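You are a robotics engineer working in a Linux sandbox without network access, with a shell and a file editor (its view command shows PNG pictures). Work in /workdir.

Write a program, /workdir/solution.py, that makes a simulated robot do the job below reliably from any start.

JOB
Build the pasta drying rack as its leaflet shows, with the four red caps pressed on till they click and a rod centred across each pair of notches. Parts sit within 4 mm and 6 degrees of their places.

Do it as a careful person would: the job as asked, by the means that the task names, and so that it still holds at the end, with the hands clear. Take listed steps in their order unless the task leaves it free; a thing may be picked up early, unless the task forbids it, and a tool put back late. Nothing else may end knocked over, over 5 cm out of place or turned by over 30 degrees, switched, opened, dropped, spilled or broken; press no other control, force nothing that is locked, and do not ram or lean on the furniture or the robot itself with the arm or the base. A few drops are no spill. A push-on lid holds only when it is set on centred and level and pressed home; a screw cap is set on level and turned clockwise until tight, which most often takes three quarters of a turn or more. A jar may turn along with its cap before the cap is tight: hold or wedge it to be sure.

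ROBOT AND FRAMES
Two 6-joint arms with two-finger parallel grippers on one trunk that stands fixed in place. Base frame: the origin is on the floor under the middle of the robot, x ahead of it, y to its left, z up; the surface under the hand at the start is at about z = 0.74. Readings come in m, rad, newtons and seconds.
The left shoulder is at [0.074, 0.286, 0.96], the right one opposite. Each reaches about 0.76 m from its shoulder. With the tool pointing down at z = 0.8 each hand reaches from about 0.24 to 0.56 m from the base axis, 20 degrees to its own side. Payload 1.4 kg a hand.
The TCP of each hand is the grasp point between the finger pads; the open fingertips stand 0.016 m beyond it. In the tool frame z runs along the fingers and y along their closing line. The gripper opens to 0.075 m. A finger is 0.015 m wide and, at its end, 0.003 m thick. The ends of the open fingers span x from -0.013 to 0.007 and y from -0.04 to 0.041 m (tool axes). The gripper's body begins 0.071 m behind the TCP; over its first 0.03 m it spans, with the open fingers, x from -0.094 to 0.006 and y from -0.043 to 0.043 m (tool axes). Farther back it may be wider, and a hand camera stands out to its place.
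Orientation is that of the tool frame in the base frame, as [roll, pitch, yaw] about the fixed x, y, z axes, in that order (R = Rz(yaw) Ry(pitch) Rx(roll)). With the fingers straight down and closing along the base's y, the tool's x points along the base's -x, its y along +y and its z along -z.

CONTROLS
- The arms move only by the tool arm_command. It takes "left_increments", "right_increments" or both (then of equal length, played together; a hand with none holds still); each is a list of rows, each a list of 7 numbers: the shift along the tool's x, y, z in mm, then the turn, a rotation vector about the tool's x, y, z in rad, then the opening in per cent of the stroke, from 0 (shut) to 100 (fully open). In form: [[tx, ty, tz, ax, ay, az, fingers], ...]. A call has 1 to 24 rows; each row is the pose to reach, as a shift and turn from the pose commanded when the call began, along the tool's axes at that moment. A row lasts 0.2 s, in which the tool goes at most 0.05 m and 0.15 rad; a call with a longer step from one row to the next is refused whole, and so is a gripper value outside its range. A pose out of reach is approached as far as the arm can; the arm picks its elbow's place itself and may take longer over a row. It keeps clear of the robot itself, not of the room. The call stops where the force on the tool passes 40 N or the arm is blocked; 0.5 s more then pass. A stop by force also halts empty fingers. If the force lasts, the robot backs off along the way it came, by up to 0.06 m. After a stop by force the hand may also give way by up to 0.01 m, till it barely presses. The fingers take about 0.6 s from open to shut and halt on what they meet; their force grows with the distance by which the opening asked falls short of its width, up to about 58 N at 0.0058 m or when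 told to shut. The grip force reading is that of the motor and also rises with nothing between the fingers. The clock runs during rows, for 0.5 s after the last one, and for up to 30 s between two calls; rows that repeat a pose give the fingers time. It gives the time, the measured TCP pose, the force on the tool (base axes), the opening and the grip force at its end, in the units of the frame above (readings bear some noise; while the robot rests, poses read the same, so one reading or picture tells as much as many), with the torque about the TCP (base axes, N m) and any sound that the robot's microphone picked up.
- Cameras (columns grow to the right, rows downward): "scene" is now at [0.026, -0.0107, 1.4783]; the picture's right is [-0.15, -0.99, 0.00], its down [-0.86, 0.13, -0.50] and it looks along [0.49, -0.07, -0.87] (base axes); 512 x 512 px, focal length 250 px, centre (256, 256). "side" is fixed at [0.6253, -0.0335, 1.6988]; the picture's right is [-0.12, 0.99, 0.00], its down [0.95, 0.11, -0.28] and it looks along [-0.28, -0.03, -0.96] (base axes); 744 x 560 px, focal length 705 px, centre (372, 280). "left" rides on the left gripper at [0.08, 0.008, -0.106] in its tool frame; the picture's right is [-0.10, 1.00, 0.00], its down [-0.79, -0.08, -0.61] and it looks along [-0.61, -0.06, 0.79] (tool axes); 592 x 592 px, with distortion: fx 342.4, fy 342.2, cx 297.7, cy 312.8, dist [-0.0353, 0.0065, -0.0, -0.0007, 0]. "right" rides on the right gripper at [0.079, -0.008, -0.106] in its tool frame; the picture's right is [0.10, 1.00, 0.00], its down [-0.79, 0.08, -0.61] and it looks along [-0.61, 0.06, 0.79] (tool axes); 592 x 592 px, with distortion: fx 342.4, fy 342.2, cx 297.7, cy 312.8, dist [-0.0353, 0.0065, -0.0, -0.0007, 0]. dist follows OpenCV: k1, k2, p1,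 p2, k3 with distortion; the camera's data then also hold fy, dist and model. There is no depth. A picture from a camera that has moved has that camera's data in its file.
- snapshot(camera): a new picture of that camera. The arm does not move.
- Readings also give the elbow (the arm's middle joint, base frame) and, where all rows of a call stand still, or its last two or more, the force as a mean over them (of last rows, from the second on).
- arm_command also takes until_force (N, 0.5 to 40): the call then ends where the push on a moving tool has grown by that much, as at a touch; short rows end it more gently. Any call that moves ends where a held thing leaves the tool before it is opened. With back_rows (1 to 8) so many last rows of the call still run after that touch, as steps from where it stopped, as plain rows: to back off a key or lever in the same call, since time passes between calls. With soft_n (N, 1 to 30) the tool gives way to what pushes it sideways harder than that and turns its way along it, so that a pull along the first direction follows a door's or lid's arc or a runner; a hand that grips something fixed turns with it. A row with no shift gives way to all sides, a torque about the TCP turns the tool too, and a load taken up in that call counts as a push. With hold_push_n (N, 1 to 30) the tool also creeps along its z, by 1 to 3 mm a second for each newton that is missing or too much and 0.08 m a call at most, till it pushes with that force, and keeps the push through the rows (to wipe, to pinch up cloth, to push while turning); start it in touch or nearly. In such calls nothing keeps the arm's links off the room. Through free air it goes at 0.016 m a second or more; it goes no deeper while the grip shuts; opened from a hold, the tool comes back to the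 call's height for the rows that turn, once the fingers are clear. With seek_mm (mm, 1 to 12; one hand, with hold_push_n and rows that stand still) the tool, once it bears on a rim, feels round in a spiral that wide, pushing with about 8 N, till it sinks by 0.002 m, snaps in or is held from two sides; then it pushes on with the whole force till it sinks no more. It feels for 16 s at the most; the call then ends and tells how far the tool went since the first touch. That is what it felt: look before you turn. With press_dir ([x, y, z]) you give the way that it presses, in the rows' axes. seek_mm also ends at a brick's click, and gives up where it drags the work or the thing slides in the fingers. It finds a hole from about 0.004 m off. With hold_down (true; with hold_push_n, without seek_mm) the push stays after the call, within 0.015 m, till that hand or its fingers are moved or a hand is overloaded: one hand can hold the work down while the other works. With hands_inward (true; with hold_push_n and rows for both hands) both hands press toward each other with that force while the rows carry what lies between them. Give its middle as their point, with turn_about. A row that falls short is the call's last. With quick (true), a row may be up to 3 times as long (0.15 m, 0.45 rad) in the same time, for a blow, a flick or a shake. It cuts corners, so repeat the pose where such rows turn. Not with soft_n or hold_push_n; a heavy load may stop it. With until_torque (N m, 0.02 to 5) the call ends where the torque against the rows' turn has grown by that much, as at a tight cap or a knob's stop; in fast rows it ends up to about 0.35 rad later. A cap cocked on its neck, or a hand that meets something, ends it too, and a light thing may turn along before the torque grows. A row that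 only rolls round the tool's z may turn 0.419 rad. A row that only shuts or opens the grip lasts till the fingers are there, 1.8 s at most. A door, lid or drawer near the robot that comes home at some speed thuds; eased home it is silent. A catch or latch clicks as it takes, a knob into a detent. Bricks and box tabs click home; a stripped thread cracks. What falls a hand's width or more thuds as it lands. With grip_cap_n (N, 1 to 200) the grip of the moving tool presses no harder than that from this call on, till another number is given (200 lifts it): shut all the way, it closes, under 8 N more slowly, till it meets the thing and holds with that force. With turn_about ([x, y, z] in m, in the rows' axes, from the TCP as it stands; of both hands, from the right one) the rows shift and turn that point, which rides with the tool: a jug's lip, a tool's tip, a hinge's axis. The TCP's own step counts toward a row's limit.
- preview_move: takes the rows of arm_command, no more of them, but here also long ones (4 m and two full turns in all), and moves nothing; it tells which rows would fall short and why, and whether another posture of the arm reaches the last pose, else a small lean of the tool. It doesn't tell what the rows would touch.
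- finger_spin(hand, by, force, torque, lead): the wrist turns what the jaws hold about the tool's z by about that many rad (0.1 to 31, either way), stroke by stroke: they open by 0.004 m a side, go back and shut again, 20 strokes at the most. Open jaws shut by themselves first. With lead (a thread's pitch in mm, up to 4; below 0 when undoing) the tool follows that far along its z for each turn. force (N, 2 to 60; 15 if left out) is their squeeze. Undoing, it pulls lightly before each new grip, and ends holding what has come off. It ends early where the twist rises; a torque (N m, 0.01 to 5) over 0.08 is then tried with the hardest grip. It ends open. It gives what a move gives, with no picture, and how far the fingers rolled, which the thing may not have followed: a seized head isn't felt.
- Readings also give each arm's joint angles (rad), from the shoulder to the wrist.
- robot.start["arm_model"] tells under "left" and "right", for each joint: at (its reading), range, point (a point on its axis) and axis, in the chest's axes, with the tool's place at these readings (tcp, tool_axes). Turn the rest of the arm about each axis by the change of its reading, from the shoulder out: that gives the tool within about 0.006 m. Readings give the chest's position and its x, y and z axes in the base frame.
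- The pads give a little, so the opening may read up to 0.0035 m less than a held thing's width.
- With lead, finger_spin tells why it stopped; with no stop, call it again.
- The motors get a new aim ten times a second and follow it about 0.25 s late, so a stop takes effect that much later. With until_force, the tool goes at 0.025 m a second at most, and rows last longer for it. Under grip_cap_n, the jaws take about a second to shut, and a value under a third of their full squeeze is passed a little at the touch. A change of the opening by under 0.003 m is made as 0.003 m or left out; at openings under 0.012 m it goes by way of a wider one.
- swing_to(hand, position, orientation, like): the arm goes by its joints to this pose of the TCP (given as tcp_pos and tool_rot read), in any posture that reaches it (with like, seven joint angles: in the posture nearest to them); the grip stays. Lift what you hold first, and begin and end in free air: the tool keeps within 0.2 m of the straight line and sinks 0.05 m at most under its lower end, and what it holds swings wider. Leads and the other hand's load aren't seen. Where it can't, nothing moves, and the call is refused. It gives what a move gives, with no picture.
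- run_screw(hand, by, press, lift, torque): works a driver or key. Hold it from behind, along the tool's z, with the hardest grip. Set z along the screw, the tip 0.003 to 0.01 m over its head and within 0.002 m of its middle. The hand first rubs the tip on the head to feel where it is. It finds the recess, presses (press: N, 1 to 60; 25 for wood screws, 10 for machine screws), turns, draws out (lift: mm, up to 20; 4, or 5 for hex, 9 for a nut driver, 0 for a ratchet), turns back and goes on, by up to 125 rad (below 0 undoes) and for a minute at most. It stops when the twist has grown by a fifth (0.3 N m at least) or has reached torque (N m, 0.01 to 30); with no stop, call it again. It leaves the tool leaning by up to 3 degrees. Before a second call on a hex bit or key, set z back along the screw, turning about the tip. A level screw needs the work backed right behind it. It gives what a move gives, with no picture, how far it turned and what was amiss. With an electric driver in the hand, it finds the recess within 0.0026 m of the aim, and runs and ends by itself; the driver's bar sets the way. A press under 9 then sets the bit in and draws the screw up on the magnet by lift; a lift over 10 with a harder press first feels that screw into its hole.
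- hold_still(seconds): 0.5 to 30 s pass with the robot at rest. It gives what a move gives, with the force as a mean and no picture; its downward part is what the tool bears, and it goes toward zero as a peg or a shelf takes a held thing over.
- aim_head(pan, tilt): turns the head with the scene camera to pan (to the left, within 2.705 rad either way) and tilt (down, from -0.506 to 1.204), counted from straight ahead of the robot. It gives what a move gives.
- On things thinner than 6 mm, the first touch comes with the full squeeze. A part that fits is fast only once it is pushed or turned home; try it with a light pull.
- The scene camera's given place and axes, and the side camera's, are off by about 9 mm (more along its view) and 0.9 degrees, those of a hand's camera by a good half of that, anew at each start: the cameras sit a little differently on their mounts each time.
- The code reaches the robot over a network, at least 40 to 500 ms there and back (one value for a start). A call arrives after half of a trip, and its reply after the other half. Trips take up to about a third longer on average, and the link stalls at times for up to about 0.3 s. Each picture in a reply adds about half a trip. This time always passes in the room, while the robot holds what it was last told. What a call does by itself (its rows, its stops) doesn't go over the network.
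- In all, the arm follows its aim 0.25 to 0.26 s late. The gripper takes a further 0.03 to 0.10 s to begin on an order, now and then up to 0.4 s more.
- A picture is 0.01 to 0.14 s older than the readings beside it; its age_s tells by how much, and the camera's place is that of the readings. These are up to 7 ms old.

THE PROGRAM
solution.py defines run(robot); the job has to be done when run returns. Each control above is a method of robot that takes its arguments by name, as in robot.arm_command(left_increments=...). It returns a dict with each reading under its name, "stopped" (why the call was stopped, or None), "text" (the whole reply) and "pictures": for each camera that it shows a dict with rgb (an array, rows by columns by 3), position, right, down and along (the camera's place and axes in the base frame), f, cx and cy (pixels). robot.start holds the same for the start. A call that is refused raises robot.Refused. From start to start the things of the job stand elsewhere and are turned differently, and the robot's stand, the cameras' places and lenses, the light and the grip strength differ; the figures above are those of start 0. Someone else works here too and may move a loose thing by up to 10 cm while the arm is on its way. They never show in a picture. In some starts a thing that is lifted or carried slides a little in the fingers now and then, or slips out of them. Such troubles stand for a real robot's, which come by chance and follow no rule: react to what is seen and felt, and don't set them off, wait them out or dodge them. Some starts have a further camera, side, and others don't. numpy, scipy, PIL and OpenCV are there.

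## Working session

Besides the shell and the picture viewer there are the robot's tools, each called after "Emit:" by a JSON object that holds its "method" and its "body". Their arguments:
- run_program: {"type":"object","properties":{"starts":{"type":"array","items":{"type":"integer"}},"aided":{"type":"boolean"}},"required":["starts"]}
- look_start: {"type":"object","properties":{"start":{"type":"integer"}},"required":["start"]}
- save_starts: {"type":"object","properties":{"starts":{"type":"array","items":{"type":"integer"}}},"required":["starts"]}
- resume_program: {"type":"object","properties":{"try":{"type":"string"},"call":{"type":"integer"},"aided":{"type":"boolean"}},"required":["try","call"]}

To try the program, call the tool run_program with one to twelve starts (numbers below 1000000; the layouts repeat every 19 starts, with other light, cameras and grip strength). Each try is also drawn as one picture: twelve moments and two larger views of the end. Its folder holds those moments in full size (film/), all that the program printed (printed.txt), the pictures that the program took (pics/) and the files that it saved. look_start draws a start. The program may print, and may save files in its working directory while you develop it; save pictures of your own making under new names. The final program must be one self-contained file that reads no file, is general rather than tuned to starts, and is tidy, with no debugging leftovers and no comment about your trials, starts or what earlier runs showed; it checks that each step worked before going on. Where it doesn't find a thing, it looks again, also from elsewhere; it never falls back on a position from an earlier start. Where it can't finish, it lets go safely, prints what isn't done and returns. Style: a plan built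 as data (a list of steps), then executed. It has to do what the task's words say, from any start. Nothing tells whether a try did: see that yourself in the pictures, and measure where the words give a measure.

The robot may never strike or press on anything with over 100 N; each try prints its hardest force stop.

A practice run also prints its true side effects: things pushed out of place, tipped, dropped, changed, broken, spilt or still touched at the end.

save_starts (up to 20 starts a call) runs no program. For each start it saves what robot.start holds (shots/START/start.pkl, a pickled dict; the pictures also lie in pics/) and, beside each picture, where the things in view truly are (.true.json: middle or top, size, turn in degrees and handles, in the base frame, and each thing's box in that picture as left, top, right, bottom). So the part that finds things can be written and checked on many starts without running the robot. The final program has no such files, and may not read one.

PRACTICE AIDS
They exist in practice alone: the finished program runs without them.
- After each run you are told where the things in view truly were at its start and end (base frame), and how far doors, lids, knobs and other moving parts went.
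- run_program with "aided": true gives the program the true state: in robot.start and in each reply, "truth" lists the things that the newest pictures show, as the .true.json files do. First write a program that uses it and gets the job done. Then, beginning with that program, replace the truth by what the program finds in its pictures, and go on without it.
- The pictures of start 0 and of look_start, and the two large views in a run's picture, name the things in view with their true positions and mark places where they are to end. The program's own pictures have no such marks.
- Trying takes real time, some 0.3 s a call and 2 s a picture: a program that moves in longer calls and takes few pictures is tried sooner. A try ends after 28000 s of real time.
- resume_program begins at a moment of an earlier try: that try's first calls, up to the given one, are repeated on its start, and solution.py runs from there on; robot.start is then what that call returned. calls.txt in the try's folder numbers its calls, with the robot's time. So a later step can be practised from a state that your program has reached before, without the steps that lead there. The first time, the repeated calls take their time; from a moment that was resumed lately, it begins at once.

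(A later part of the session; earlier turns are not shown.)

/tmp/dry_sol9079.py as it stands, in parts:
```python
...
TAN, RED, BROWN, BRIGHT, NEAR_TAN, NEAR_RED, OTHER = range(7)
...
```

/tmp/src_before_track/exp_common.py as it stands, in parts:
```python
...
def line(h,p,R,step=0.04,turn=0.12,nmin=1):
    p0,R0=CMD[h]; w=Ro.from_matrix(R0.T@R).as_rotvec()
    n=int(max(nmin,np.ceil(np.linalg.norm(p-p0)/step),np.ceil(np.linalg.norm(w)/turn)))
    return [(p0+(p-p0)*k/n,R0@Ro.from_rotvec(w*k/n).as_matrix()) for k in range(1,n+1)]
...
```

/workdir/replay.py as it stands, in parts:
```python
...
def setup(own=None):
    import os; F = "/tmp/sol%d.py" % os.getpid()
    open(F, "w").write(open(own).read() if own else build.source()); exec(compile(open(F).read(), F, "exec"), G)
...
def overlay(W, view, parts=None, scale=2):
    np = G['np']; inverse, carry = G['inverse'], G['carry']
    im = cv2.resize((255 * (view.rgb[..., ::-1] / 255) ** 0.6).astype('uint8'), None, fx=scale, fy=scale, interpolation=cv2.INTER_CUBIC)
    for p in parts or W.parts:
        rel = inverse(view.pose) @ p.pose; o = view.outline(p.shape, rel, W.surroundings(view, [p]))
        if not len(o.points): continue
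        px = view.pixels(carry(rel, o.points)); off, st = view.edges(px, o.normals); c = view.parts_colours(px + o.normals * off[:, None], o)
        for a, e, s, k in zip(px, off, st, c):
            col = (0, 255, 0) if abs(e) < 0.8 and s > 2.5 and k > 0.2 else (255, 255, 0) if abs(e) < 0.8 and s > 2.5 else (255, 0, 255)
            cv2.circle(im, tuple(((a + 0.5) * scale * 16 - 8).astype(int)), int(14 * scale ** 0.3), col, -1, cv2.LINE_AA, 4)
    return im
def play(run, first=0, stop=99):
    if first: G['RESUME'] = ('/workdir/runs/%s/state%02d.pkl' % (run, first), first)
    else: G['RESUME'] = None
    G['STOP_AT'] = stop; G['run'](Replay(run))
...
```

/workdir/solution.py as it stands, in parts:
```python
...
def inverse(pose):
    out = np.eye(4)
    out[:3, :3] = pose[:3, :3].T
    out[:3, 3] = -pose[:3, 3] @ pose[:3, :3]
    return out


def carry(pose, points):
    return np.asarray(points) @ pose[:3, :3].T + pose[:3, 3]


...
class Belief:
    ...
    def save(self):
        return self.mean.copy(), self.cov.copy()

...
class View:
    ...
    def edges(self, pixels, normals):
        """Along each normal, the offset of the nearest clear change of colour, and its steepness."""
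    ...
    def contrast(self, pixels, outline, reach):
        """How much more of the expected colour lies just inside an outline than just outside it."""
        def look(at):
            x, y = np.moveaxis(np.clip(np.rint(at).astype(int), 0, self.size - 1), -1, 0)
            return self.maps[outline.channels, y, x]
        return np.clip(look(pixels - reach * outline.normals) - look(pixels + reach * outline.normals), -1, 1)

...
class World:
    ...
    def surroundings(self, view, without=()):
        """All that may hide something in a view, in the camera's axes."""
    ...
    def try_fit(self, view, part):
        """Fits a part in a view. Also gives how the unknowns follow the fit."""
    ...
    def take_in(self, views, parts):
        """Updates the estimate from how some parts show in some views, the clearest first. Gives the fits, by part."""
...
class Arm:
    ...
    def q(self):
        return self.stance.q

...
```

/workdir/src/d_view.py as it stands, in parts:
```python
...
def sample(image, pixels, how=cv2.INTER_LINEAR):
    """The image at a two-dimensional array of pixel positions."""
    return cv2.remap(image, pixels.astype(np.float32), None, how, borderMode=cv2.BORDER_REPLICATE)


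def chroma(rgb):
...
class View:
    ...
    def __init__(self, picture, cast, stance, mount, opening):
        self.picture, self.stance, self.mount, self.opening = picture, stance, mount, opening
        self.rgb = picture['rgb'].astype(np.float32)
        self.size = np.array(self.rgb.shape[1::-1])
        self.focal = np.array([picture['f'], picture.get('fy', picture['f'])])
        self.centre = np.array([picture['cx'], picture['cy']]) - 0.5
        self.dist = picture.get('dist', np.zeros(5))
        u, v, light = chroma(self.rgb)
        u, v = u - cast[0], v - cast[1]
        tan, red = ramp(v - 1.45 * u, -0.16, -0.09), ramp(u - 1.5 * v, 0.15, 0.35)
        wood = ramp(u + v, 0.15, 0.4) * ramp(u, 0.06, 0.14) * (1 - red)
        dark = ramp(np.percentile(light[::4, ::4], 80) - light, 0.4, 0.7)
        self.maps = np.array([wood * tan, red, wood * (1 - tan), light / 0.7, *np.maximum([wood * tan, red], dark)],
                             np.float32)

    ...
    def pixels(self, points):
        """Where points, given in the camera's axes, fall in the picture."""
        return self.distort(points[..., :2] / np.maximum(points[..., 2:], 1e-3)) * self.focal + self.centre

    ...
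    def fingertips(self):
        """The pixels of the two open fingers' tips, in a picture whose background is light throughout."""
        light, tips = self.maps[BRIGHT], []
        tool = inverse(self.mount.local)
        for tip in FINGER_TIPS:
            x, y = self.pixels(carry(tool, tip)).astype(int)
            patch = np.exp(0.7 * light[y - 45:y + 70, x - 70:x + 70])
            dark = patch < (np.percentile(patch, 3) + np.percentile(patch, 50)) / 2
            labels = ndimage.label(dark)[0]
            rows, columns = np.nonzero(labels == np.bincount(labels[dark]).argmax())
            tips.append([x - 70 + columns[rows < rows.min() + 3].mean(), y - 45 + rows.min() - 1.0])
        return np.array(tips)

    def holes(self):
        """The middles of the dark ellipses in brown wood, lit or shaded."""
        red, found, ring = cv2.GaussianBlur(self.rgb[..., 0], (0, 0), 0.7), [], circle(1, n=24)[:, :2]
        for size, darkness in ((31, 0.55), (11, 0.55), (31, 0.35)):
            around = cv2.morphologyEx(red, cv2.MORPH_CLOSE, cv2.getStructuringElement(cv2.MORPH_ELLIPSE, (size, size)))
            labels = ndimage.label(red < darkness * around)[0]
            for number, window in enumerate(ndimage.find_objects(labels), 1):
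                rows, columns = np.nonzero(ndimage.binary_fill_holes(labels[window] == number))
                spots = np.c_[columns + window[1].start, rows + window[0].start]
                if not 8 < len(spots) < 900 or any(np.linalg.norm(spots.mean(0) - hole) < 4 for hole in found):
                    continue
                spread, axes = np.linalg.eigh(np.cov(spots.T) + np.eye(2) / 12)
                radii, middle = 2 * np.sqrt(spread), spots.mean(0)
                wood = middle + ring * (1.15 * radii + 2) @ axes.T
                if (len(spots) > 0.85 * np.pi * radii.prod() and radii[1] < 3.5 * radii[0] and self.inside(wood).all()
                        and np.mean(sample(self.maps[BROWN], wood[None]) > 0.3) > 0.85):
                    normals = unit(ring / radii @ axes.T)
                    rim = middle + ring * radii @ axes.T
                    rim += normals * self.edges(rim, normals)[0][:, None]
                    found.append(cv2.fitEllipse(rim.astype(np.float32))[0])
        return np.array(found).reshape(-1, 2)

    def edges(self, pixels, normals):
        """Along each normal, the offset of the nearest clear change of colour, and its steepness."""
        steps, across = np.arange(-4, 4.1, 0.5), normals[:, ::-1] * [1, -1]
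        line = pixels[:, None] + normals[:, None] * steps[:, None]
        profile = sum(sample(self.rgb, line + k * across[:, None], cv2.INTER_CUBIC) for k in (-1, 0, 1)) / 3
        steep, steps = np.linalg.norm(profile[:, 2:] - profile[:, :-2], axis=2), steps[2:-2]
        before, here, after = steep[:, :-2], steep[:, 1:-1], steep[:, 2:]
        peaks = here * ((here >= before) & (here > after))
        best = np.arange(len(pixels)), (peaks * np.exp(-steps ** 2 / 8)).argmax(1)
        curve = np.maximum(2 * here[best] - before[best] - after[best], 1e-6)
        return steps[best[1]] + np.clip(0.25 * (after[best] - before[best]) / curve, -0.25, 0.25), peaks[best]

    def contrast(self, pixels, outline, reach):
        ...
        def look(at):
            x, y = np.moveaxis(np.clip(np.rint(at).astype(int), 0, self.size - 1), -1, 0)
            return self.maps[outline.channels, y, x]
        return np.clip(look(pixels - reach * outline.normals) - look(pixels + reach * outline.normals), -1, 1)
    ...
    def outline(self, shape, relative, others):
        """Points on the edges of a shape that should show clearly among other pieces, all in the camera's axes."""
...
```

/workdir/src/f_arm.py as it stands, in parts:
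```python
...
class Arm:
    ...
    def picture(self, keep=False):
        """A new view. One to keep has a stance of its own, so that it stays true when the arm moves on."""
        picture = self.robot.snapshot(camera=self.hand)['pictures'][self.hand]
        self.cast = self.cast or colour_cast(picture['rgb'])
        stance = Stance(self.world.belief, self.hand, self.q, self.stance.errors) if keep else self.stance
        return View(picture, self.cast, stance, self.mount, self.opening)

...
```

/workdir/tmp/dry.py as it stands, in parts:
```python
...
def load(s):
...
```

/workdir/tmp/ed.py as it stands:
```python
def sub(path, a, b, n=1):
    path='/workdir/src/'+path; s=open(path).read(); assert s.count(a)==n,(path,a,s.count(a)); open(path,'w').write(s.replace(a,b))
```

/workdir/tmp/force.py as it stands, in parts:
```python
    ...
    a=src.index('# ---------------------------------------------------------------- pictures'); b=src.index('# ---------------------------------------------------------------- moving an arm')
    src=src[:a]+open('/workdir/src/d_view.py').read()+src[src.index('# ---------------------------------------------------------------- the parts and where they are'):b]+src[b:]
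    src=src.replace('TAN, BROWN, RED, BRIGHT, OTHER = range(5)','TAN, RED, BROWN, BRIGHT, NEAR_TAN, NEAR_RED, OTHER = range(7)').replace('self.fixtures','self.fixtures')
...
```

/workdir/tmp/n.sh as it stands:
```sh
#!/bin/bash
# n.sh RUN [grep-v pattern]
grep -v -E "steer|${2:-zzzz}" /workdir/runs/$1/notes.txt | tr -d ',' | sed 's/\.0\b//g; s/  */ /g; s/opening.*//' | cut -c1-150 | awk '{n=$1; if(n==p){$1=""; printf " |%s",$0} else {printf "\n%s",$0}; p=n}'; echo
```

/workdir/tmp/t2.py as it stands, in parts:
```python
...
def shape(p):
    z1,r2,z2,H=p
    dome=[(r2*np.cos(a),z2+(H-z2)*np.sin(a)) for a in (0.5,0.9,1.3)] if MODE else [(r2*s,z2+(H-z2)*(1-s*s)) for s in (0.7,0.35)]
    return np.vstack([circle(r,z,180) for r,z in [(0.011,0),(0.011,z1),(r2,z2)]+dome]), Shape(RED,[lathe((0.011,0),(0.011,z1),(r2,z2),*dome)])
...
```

```bash
cd /workdir && cat > tmp/e7.py <<'EOF'
from ed import sub
sub('d_view.py', "    return cv2.remap(image, pixels.astype(np.float32), None, how, borderMode=cv2.BORDER_REPLICATE)", "    return cv2.remap(np.float32(image), np.float32(pixels), None, how, borderMode=cv2.BORDER_REPLICATE)")
sub('d_view.py', "        self.rgb = picture['rgb'].astype(np.float32)\n", "        self.rgb = picture['rgb']\n")
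sub('d_view.py', "                             np.float32)\n\n    @property", "                             np.float16)\n\n    @property")
sub('d_view.py', "        light, tips = self.maps[BRIGHT], []", "        light, tips = np.float32(self.maps[BRIGHT]), []")
sub('d_view.py', "cv2.GaussianBlur(self.rgb[..., 0], (0, 0), 0.7)", "cv2.GaussianBlur(np.float32(self.rgb[..., 0]), (0, 0), 0.7)")
sub('d_view.py', "        profile = sum(sample(self.rgb, line + k * across[:, None], cv2.INTER_CUBIC) for k in (-1, 0, 1)) / 3\n", "        lines = np.vstack([line + k * across[:, None] for k in (-1, 0, 1)])\n        profile = sample(self.rgb, lines, cv2.INTER_CUBIC).reshape(3, *line.shape[:2], 3).mean(0)\n")
sub('d_view.py', "            return self.maps[outline.channels, y, x]", "            return np.float32(self.maps[outline.channels, y, x])")
EOF
cd tmp && python3 e7.py && cd .. && sed -i 's/(view.rgb\[..., ::-1\] \/ 255)/(view.rgb[..., ::-1] \/ 255.)/' replay.py && time OMP_NUM_THREADS=1 python3 tmp/m1.py 030_start51 0 1; bash tmp/n.sh 029_start46 | awk -F'[][]' '$2>480 && $2<600' | cut -c1-220
```

```text
[2] ('=====', 0, 'find the parts', 'clock', 2.0, 'cpu', 0.428992 rss 91
[36] ('sightings', ['r', 'r', 'r', 'r', 'r', 'r', 'l', 'l', 'l',  rss 220
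[36] ('errors', array([0.1, 0.1, 0.1, 0.1, 0.1, 0.1, 0.1, 0. , 0. rss 220
[36] ('rail', ([364.9, -51.9], 0.91), ([251.3, -112.4], 0.88)) rss 220
[36] ('rod', ([476.8, 100.1], 0.79), ([475.8, 127.3], 0.78), ([47 rss 220
[36] ('post', ([373.6, -278.5], 0.73), ([529.9, -274.8], 0.76), ( rss 220
[36] ('cap', ([380.8, 290.9], 0.71), ([361.0, -206.3], 1.0), ([42 rss 221
[36] ('cap', ([360.9, -206.3], 1.0), ([429.4, -356.6], 0.99), ([5 rss 221
[36] ('cap', ([360.9, -206.3], 1.0), ([429.4, -356.6], 0.99), ([5 rss 221
[36] ('truth', 'rail[-0.3, -0.5, 0.1]', 'rail[-0.2, -1.2, 0.1]',  rss 221
[36] ('=====', 1, 'bring the caps within reach', 'clock', 59.0, ' rss 221
[484] miss [[-1.4 1.7 8.1]]
[486] miss [[-1.5 1.2 0.9]]
[488] miss [[-1.3 0.4 0]]
[491] at grasp [0.8 -0.1 0.1]
[492] shut 10.7 [1 0.1 -1.2]
[494] load True [-0.1 0.1 0 0.3 -1.1 -1.9] 
[498] rack oooooooo..o | load True [0 -0.1 -0.3 0.6 -7.1 1.5]
[500] rack oooooooo..o | load True [0.1 -0 -0.2 2.6 2.2 -1.5] | miss [[-0.2 1.7 12.8] [-0.2 2.3 12.8]]
[502] rack oooooooo..o | load True [0.1 -0 -0.2 0.7 2.1 -0.3] | miss [[-0.6 -1.2 8.7] [-0.6 -1.5 9.1]]
[504] rack ooXooooo..o | load True [0.1 -0 -0.2 1.9 0.2 -0.7] | miss [[0.3 -1.8 5.5] [0.4 -2.2 6.1]]
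[506] rack oooooooo..o | load True [0 -0 -0 -0.3 1.4 -0.1] | miss [[-1 -2 -2.5] [-1 -2.2 -3.7]]
[508] rack oooooooo..o | load True [0 -0 -0.1 1.9 -0 -0.6] | miss [[1.4 -1.3 8.5] [1.5 -1.6 8.5]]
[510] rack oooooooo..o | load True [0 -0 -0 1.6 -0.1 -0.9] | miss [[-0 0 6.3] [-0 0.2 6.2]]
[512] rack oooooooo..o | load True [-0 0 0 2.5 0.5 -1.4] | miss [[-0.7 1.8 1.6] [-0.7 2.2 2]]
[514] rack oooooooo..o | load True [0 0 0 2.7 0.6 -1.4] | miss [[-0.5 1.8 -1.1] [-0.5 1.9 -0.9]]
[516] rack oooooooo..o | load True [0 0 0 1.2 0 -0.4] | miss [[-0.2 -0.2 -1] [-0.2 -0.5 -0.8]]
[518] rack oooooooo..o | load True [-0 -0 -0 -0.4 0 0.2] | entered [[-0 -0 3.7] [-0.1 0.1 3.8]] | truth rod[-0.3 -0 0.8]
[521] rack oooooooo..oo | left [[-0.4 0 1.3] [-0.4 0.2 0.5]] | truth rod[0.1 0.1 0.1] | ===== 14 fit the rod 2 clock 679.6 cpu 161.9 | choice right -0.50 [506.6 100.6 758.9] tilt 20 spin 0.17 end
[527] miss [[1.5 -1.1 10.4]]
[529] miss [[0.2 -0.8 3.3]]
[532] at grasp [0 0.1 0.1]
[533] shut 10.7 [-0.3 0.2 -0.6]
[535] load True [-0.2 0.1 -0.4 -0.1 -0.4 -1] 
[539] rack oo.ooooooooo | load True [0.1 -0 -0.1 1.6 0.1 -1.3]
[541] rack oooooooooooo | load True [0.1 -0 -0.1 -0.4 -0.2 -0] | miss [[1.6 0.7 11.6] [1.5 1.1 12.3]]
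[543] rack oooooooooooo | load True [0 0 -0 1.3 0.4 -1] | miss [[0.9 -0.1 6.6] [0.9 0.2 7.1]]
[545] rack oooooooooooo | load True [0 0 -0 -0.7 1.3 -0.4] | miss [[-0.1 -0.5 1.5] [-0.1 -0.1 1.6]]
[547] rack oooooooo.ooo | load True [0 0 -0.1 0.9 0.3 -0.2] | entered [[1 -0.4 3.2] [1 -0.5 3.2]] | truth rod[0.8 0.3 0.2]
[550] rack oo.oooooooooX | TROUBLE fit the rod 2 the rod is not seen in its seat
[560] guess [515 -186.9 938.6 -183.5 1558.8 -94.2] [512.8 -187.1 937.3 -211.2 1568.8 -109.2] 0.5514 | guess [334 414 758 -1209.2 1209.2 1209.2] [339.6 385.1 757.2 -1251.4 1181.2 1251.8] 0.2195 | guess [504 122 758 -164.4
[569] guess [515 -186.9 938.6 -183.5 1558.8 -94.2] [515.5 -187.4 935.4 -215.6 1556.6 -127.5] 0.678 | guess [504 122 758 -164.4 1564.5 164.4] [501.3 126.4 758.8 -164 1562.4 164.3] 0.8522 | guess [334 414 758 -1209.2 1209.
[578] miss [[-0.9 1.5 8]]
[580] miss [[-0.2 1.5 2.9]]
[583] at grasp [-0.5 -2.3 -1.7]
[584] shut 10.7 [0.3 -1.5 -1.8]
[586] load True [-0.4 0 -0.5 0.6 -3.6 -3.5] 
[591] rack oooooooooooo | load True [0.1 0.1 0 1 0.5 -0.5]
[593] rack oooooooooooo | load True [0.1 0 0.1 1.5 -0.2 -0.6] | miss [[0 1.3 10.2] [0 1.8 10.3]]
[595] rack oooooooooooo | load True [0.1 -0 -0.1 -0.2 1.3 -0.3] | miss [[-0.5 -0.4 4.9] [-0.5 -0.4 4.2]]
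[597] rack oooooooooooo | load True [-0 -0 0.1 1.2 0.1 -0.7] | miss [[0.4 -0.2 -0.2] [0.4 -0.2 -0.4]]
[599] rack oooXXoXoXXXX | load True [0 0 -0.1 3.2 0.3 -1.2] | entered [[10.8 2.5 13.6] [10.7 2.4 18.3]] | truth rod[1.6 0.1 -1]
real	0m47.935s
user	0m47.631s
sys	0m0.258s
```

```bash
cd /workdir && cat tmp/ov.py; grep -n "^\[5[4-6][0-9]\]" runs/029_start46/notes.txt | grep guess | cut -c1-250; python3 tmp/ov.py 029_start46 14 15 2 1.5 547 550 558 560
```

```text
"""ov.py RUN from stop cols scale n[:cx,cy,r]... overlays after the last tracking of each picture (own code unless NEW=1)"""
import sys,os; sys.path.insert(0,'/workdir'); import replay,cv2,numpy as np
run=sys.argv[1]; replay.setup(None if os.environ.get('NEW') else '/workdir/runs/%s/solution.py'%run); G=replay.G
cols,sc=int(sys.argv[4]),int(sys.argv[5]); want={int(a.split(':')[0]):tuple(map(int,(a.split(':')+['296,296,296'])[1].split(','))) for a in sys.argv[6:]}; out={}
if not os.environ.get('V'): G['note']=lambda *a:None
tr=G['World'].track
def f(self,view,*a,**k):
    n=G['Recorder'].current.count
    if n>max(want): raise G['Halt']()
    r=tr(self,view,*a,**k)
    if n in want:
        x,y,R=want[n]; im=replay.overlay(self,view,scale=sc); im=np.pad(im,((400*sc,)*2,(400*sc,)*2,(0,0)))
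        out[n]=im[(400+y-R)*sc:(400+y+R)*sc,(400+x-R)*sc:(400+x+R)*sc].copy(); cv2.putText(out[n],str(n),(5,20),0,0.7,(0,255,255),2)
    return r
G['World'].track=f
replay.play(run,int(sys.argv[2]),int(sys.argv[3]))
a=[out[n] for n in want if n in out]; S=max(i.shape[0] for i in a); a=[cv2.resize(i,(S,S)) for i in a]; a+=[0*a[0]]*(-len(a)%cols)
cv2.imwrite('/workdir/tmp/m.png',np.vstack([np.hstack(a[k:k+cols]) for k in range(0,len(a),cols)]))
504:[560]   guess [515.0, -186.9, 938.6, -183.5, 1558.8, -94.2] [512.8, -187.1, 937.3, -211.2, 1568.8, -109.2] 0.5514
505:[560]   guess [334.0, 414.0, 758.0, -1209.2, 1209.2, 1209.2] [339.6, 385.1, 757.2, -1251.4, 1181.2, 1251.8] 0.2195
506:[560]   guess [504.0, 122.0, 758.0, -164.4, 1564.5, 164.4] [501.8, 127.9, 757.6, -167.6, 1565.2, 167.5] 0
507:[569]   guess [515.0, -186.9, 938.6, -183.5, 1558.8, -94.2] [515.5, -187.4, 935.4, -215.6, 1556.6, -127.5] 0.678
508:[569]   guess [504.0, 122.0, 758.0, -164.4, 1564.5, 164.4] [501.3, 126.4, 758.8, -164.0, 1562.4, 164.3] 0.8522
509:[569]   guess [334.0, 414.0, 758.0, -1209.2, 1209.2, 1209.2] [339.6, 385.1, 757.2, -1251.4, 1181.2, 1251.8] 0.2195Traceback (most recent call last):
  File "/workdir/tmp/ov.py", line 4, in <module>
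    cols,sc=int(sys.argv[4]),int(sys.argv[5]); want={int(a.split(':')[0]):tuple(map(int,(a.split(':')+['296,296,296'])[1].split(','))) for a in sys.argv[6:]}; out={}
                             ~~~^^^^^^^^^^^^^
ValueError: invalid literal for int() with base 10: '1.5'
```

View /workdir/tmp/m.png

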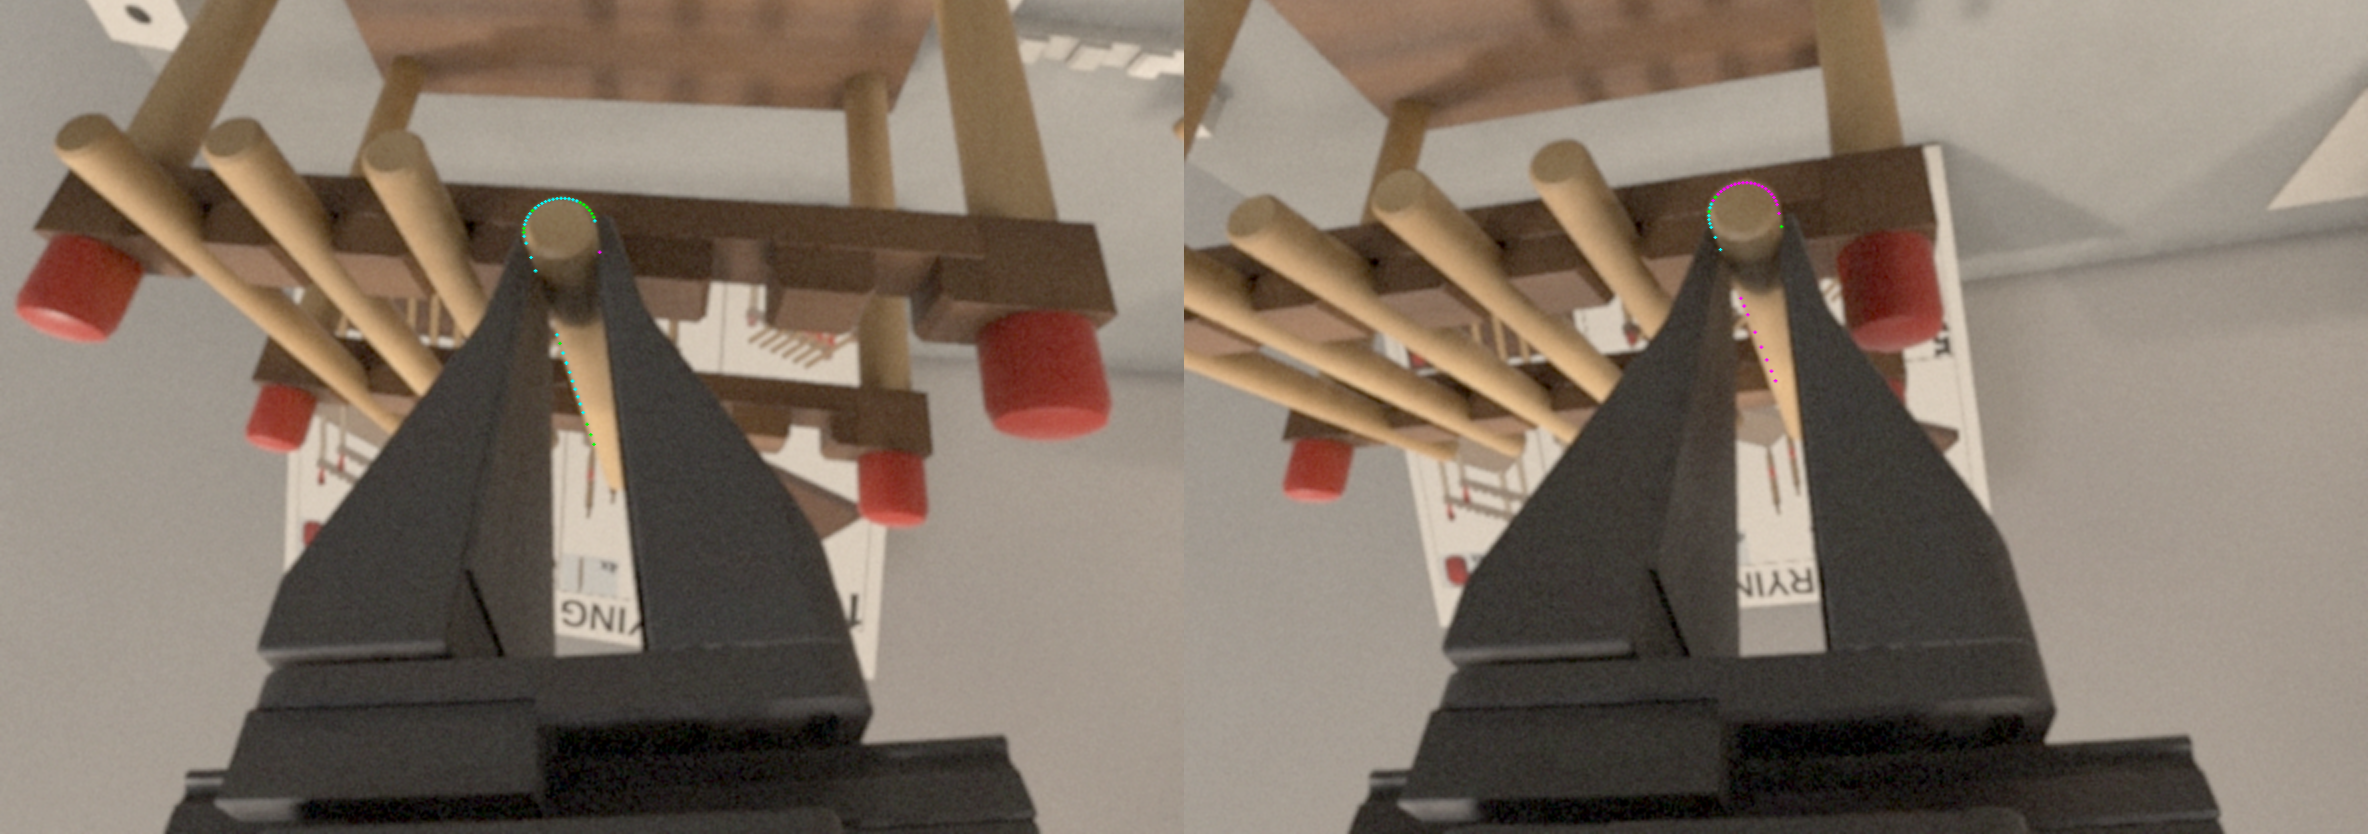

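```bash
cd /workdir && python3 tmp/ov.py 029_start46 14 15 2 2 547 550; python3 - <<'EOF'
import pickle,numpy as np
L=pickle.load(open('/workdir/runs/029_start46/log.pkl','rb'))
for k in (545,547,548,549,550,552,554,560,569):
    n,a,r=L[k]; T=r.get('truth'); T=T['things'] if isinstance(T,dict) else T
    print(k,n,r.get('right_tcp_pos'),r.get('right_opening'),[(x['centre'],x.get('yaw')) for x in T or [] if 'rod' in x['name'] and x['centre'][2]>0.8], [l for l in r.get('text','').splitlines() if 'heard' in l])
EOF
```

```text
fit the rod 2: the rod is not seen in its seat
545 snapshot None None [([0.509, -0.19, 0.953], -87.0), ([0.512, -0.222, 0.935], -87.0)] []
547 snapshot None None [([0.51, -0.19, 0.938], -88.0), ([0.512, -0.222, 0.935], -87.0)] []
548 arm_command [0.4277, -0.1965, 0.9409] 0.0215 [([0.51, -0.189, 0.935], -87.0), ([0.512, -0.222, 0.935], -87.0)] []
549 arm_command [0.4294, -0.1954, 0.9893] 0.0215 [([0.51, -0.189, 0.935], -87.0), ([0.512, -0.222, 0.935], -87.0)] []
550 snapshot None None [([0.51, -0.189, 0.935], -87.0), ([0.512, -0.222, 0.935], -87.0)] []
552 arm_command [0.4324, -0.1964, 1.0724] 0.0314 [([0.51, -0.189, 0.935], -87.0), ([0.512, -0.222, 0.935], -87.0)] []
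554 snapshot None None [([0.51, -0.189, 0.935], -87.0), ([0.512, -0.222, 0.935], -87.0)] []
560 snapshot None None [([0.51, -0.189, 0.935], -87.0), ([0.512, -0.222, 0.935], -87.0)] []
569 snapshot None None [([0.51, -0.189, 0.935], -87.0), ([0.512, -0.222, 0.935], -87.0)] []
```

View /workdir/tmp/m.png

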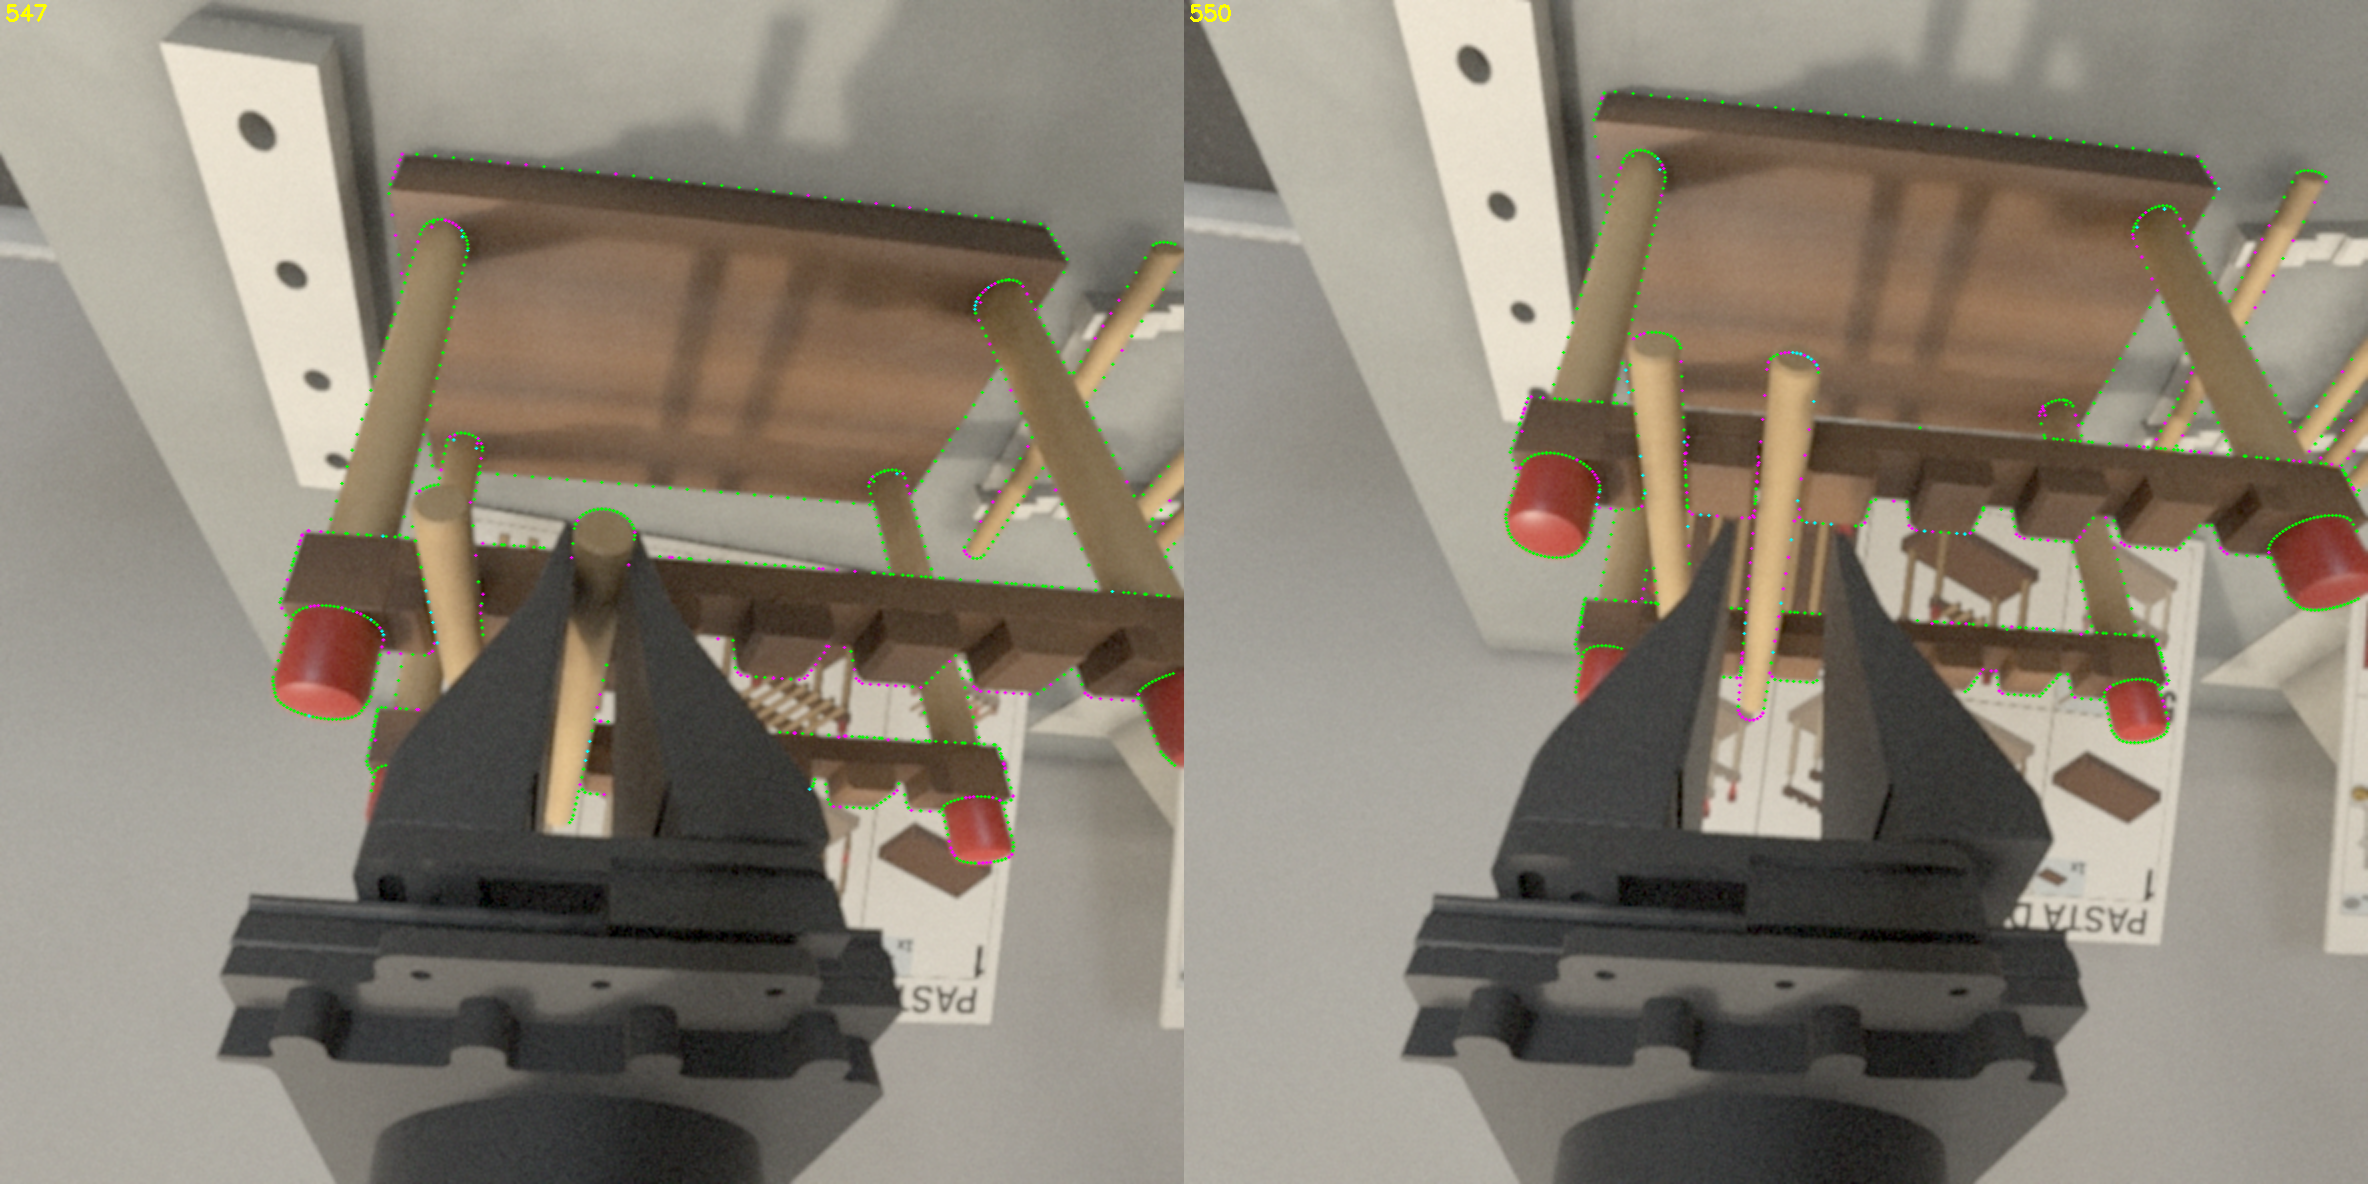

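```bash
cd /workdir && cat > tmp/d3.py <<'EOF'
"""d3.py RUN step n : stops in the tracking of picture n and leaves W, view, parts, doubts"""
import sys,os; sys.path.insert(0,'/workdir'); import replay,cv2,numpy as np
def at(run,step,n,own=True,which=0):
    replay.setup('/workdir/runs/%s/solution.py'%run if own else None); G=replay.G; n0=G['note']; G['note']=lambda *a:None
    tr=G['World'].track; got=[]
    def f(self,view,parts,*doubts):
        if G['Recorder'].current.count==n:
            got.append((self,view,parts,doubts))
            if len(got)>which: raise G['Halt']()
        return tr(self,view,parts,*doubts)
    G['World'].track=f; replay.play(run,step,step+1); G['World'].track=tr; G['note']=n0
    return (G,)+got[-1]
EOF
cat > tmp/d4.py <<'EOF'
from d3 import *
G,W,view,parts,doubts=at('029_start46',14,550); globals().update({k:v for k,v in G.items() if not k.startswith('__')})
p=parts[-1]; sv=W.belief.save()
fit,gain=W.try_fit(view,p); print('alone',fit.step,fit.matched,fit.share)
fits=W.take_in([view],parts[:-1]); print([(q.kind.name,round(f.share,2),round(f.step@f.step,1)) for q,f in fits.items()])
fit,gain=W.try_fit(view,p); print('after',fit.step,fit.matched,fit.share)
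W.belief.mean+=gain@fit.step
im=replay.overlay(W,view,[p],5); cv2.imwrite('/workdir/tmp/m.png',im[160*5:380*5,240*5:350*5])
rel=inverse(view.pose)@p.pose; o=view.outline(p.shape,rel,W.surroundings(view,[p])); px=view.pixels(carry(rel,o.points)); off,st=view.edges(px,o.normals)
for a,b,c,d,e in list(zip(px,off,st,o.channels,view.contrast(px,o,2)))[::2]: print(a.round(),round(b,2),round(c),d,round(e,2))
EOF
cd tmp && python3 d4.py
```

```text
alone [ 0.8423  0.7355 -0.525  -0.0668  0.29   -0.0958] 40 0.49382716049382713
[('rail', np.float64(0.92), np.float64(0.8)), ('rail', np.float64(0.82), np.float64(1.3)), ('base', np.float64(0.95), np.float64(0.5)), ('cap', np.float64(0.98), np.float64(2.4)), ('cap', np.float64(0.87), np.float64(3.5)), ('cap', np.float64(0.89), np.float64(2.4)), ('post', np.float64(0.86), np.float64(1.2)), ('cap', np.float64(0.95), np.float64(0.7)), ('post', np.float64(0.72), np.float64(4.0)), ('post', np.float64(0.72), np.float64(1.7)), ('rod', np.float64(0.64), np.float64(0.5))]
after [ 0.7909  0.5738 -0.8555 -0.0652  0.5386 -0.07  ] 39 0.48148148148148145
[319. 182.] 0.35 4 0 1.0
[315. 206.] -3.1 12 0 1.0
[311. 228.] 0.11 46 0 0.0
[308. 247.] -1.78 27 0 0.57
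[305. 264.] 2.55 33 0 0.0
[303. 278.] -2.04 22 0 0.0
[301. 292.] -2.39 23 0 0.0
[299. 303.] -1.29 27 0 0.0
[297. 314.] 0.34 63 0 0.0
[295. 323.] 0.2 60 0 0.0
[294. 332.] -0.93 36 0 1.0
[292. 340.] -0.0 34 0 1.0
[291. 347.] 0.12 34 0 1.0
[290. 352.] 0.27 29 0 1.0
[287. 355.] 0.17 22 0 1.0
[284. 356.] -0.17 32 0 0.88
[280. 355.] -0.14 53 0 0.2
[278. 351.] 2.3 31 0 1.0
[278. 346.] -0.08 23 0 1.0
[279. 339.] -0.01 29 0 1.0
[279. 331.] 0.06 32 0 1.0
[280. 323.] 0.1 71 0 0.0
[281. 312.] 0.3 73 0 0.0
[282. 301.] 0.03 56 0 1.0
[283. 289.] 0.26 51 0 1.0
[285. 275.] 0.23 52 0 0.15
[286. 259.] 0.31 47 0 0.02
[287. 243.] -0.29 29 0 1.0
[288. 233.] -0.09 56 0 0.0
[289. 221.] 0.33 58 0 0.26
[291. 209.] -0.03 41 0 0.0
[292. 195.] -0.02 40 0 0.11
[293. 180.] 0.14 26 0 0.8
[295. 175.] -1.9 12 0 1.0
[298. 173.] -0.09 9 0 1.0
[302. 172.] -0.44 7 0 1.0
[306. 172.] 0.16 8 0 1.0
[310. 172.] 0.26 4 0 1.0
[314. 174.] -0.21 7 0 1.0
[317. 176.] 0.02 8 0 1.0
[319. 180.] 2.53 5 0 1.0
```

View /workdir/tmp/m.png

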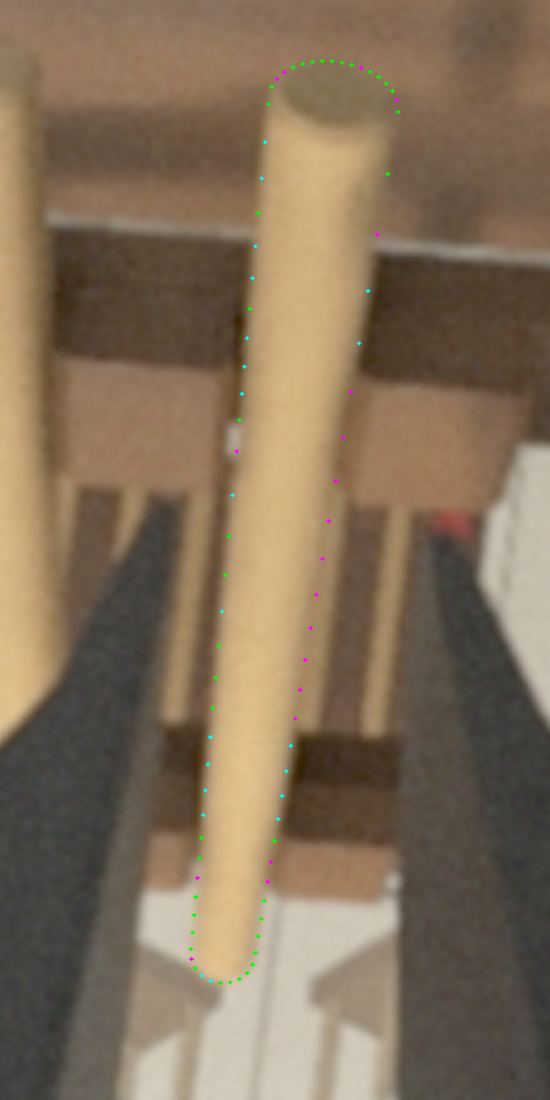

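```bash
cd /workdir && bash tmp/n.sh 029_start40 | awk -F'[][]' '$2>500 && $2<720' | grep -v "^\[[0-9]*\] rack [oX.]* | load True \[[^]]*\] | miss" | cut -c1-330
```

```text
[502] miss [[-0.2 0 6.7]]
[504] miss [[0.8 0.3 4.2]]
[506] miss [[0.3 -0.2 -2.4]]
[509] at grasp [1 0.7 0.9]
[510] shut 10.6 [0.8 0.5 -0.2]
[512] load True [0.3 0 0.4 2.4 -3 -0] 
[513] ['head pan tilt: [-0.168 1.031]' 'stopped in row 6 (right hand): the held thing left the tool; the commanded pose is now the measured one'] cloc
[514] TROUBLE fit the rod 2 the right arm was stopped: stopped in row 6 (right hand): the held thing left the tool; the commanded pose is now the meas
[527] guess [473.4 136.7 919.1 139.7 1489.1 68.4] [476 135.5 920.9 116.2 1488 89.6] 0.02591 | guess [446 168 758 -708.3 1452.2 708.3] [444.5 164.8 758.9 -706.1 1449.6 708.4] 0.7186 | guess [480 178 758 27.4 1570.6 -27.4] [469.5 187.5 759.1 41.1 1567.6 -41.2] 0.7407 | guess [466 152 758 27.4 1570.6 -27.4] [467.8 158.7 758.4 45.7 
[537] miss [[0.9 1.1 9.1]]
[539] miss [[-0.8 -0.4 1.1]]
[542] at grasp [1 1.6 3.8]
[543] shut 10.6 [1.6 1.5 2.7]
[545] load True [-0.5 0.1 0.1 -0.4 -8.8 -0.1] 
[549] rack oooooooooooo | load True [-0.1 -0 0.2 -2 -1 0.6]
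[557] rack oooooooooooo | load True [-0 0 0.1 0.9 -0.3 -0.6] | entered [[0.4 -0.3 3] [0.4 -0.5 2.8]] | truth rod[1.3 0.2 -0.2]
[560] rack ooooooooooooo | left [[-0.5 0.6 0.6] [-0.5 0.7 -0.3]] | truth rod[1 0.2 -0.2] | ===== 15 fit the rod 3 clock 833.7 cpu 181.3 | choice left -0.71 [468.9 215.5 758] tilt 28 spin 0.00 end
[565] miss [[-0.3 0.6 4.7]]
[567] miss [[-1.6 1.2 -2.6]]
[569] miss [[0.2 -0.1 5.7]]
[571] miss [[3.8 -0.9 3.3]]
[573] miss [[3.9 -1 2.9]]
[575] miss [[3.8 -1 2.8]]
[577] miss [[3.7 -1.1 2.6]]
[579] miss [[3.4 -1 2.4]]
[581] miss [[0.1 -0.2 1.3]]
[584] at grasp [-45.5 8.5 -8.5]
[585] shut 0 [-47.1 9 -9] | TROUBLE fit the rod 3 the fingers shut to 0.0000 m on the rod
[595] guess [498.2 210.5 758.5 39.5 1574.3 -39.2] [507.9 208.8 758.7 40.1 1573.1 -40.9] 0.592 | guess [510 208 758 27.4 1570.6 -27.4] [509.9 208.7 758.1 40.3 1570 -40.1] 0.5922 | guess [510 178 758 27.4 1570.6 -27.4] [507.2 180.9 758 43.8 1571.5 -43.7] 0.7619 | guess [430 162 758 -1027.3 1314.9 1027.3] [432.3 169.1 759.1 -1015.3
[599] miss [[-9.3 2.4 7]]
[601] miss [[1.4 -0.1 5.9]]
[603] miss [[5.2 -1.1 6.4]]
[605] miss [[4.6 -1.1 6.4]]
[607] miss [[4.8 -1.1 6.5]]
[609] miss [[4.3 -1 6.6]]
[610] TROUBLE fit the rod 3 something is in the way of the left hand
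[612] choice right -0.92 [465.4 161.4 758.6] tilt 16 spin 0.35 end
[619] TROUBLE fit the rod 3 the rod is not where it was
[635] guess [465.4 161.4 758.6 44.9 1572.4 -44.7] [477.6 153.9 763.5 -6.7 1565.2 -76.9] 0.6174 | guess [514 206 758 27.4 1570.6 -27.4] [512.9 205.7 758.6 34.7 1569.3 -34.7] 0.615 | guess [506 148 758 27.4 1570.6 -27.4] [503.6 151.8 759 37 1571.8 -36.9] 0.8209 | guess [508 174 758 27.4 1570.6 -27.4] [509.6 178.6 759.1 36.2 1571.2
[642] TROUBLE fit the rod 3 the rod is not where it was
[657] guess [467.5 158.7 758.4 45 1572.2 -44.8] [472.7 154.2 764.3 25.7 1556.2 -47.7] 0.5152 | guess [514 206 758 27.4 1570.6 -27.4] [512.7 205.9 759 32.3 1569.9 -32.4] 0.6959 | guess [446 162 758 -1027.3 1314.9 1027.3] [448 163.2 758.6 -1016.3 1319 1017.7] 0.6468 | guess [518 172 758 27.4 1570.6 -27.4] [510 179 760.1 34.1 1570.
[661] miss [[-2.3 0.1 2.6]]
[663] miss [[-4 1.1 -3]]
[665] miss [[-4.8 2 1.7]]
[667] miss [[-2.3 1.5 -3.3]]
[669] miss [[-8 2.8 2.7]]
[671] miss [[-1.5 0.1 -4.1]]
[673] miss [[-5.2 2.1 1.4]]
[675] miss [[-2.8 1 -2.2]]
[677] miss [[-4.7 2.3 2.8]]
[679] miss [[0.1 0.5 -1.1]]
[682] at grasp [0.1 -0.3 1.6]
[683] shut 10.7 [0.4 -0.3 1.5]
[685] load True [-1 -0 0 2.2 3.7 -1.9] 
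[690] rack ooooooooo.ooo | load True [-0 -0 0 2.3 0.9 0]
[696] rack ooooooo.o.ooo | load True [-0 0 -0 1.4 0.3 -0.2] | entered [[-0.2 -0.4 3.2] [-0.3 -0.7 3.1]] | truth rod[0.6 -0.3 0]
[699] rack oooooooooooooo | left [[-1.2 0.3 1.5] [-1.2 -0.3 0.4]] | truth rod[0.7 -0.8 -0.1] | ===== 16 fit the rod 4 clock 1057 cpu 206.9 | choice left -0.84 [507 180.7 758] tilt 24 spin 0.00 end
[703] TROUBLE fit the rod 4 the rod is not where it was
[713] guess [507 180.7 758 43.9 1571.5 -43.8] [511.9 179 758.1 37.2 1571.1 -31.7] 0 | guess [514 206 758 27.4 1570.6 -27.4] [511.2 206.4 759 34.5 1572.6 -34.6] 0.725 | guess [488 252 758 273.9 1553.4 -273.9] [493.7 250.6 755.3 267.6 1558.4 -266.7] 0.8514 | truth rod[-2.1 -0.3 8.3] | choice left -0.58 [493.7 250.6 755.3] tilt 24 
[717] miss [[1.2 -2 7.5]]
[719] miss [[-0.7 0.2 2.2]]
```

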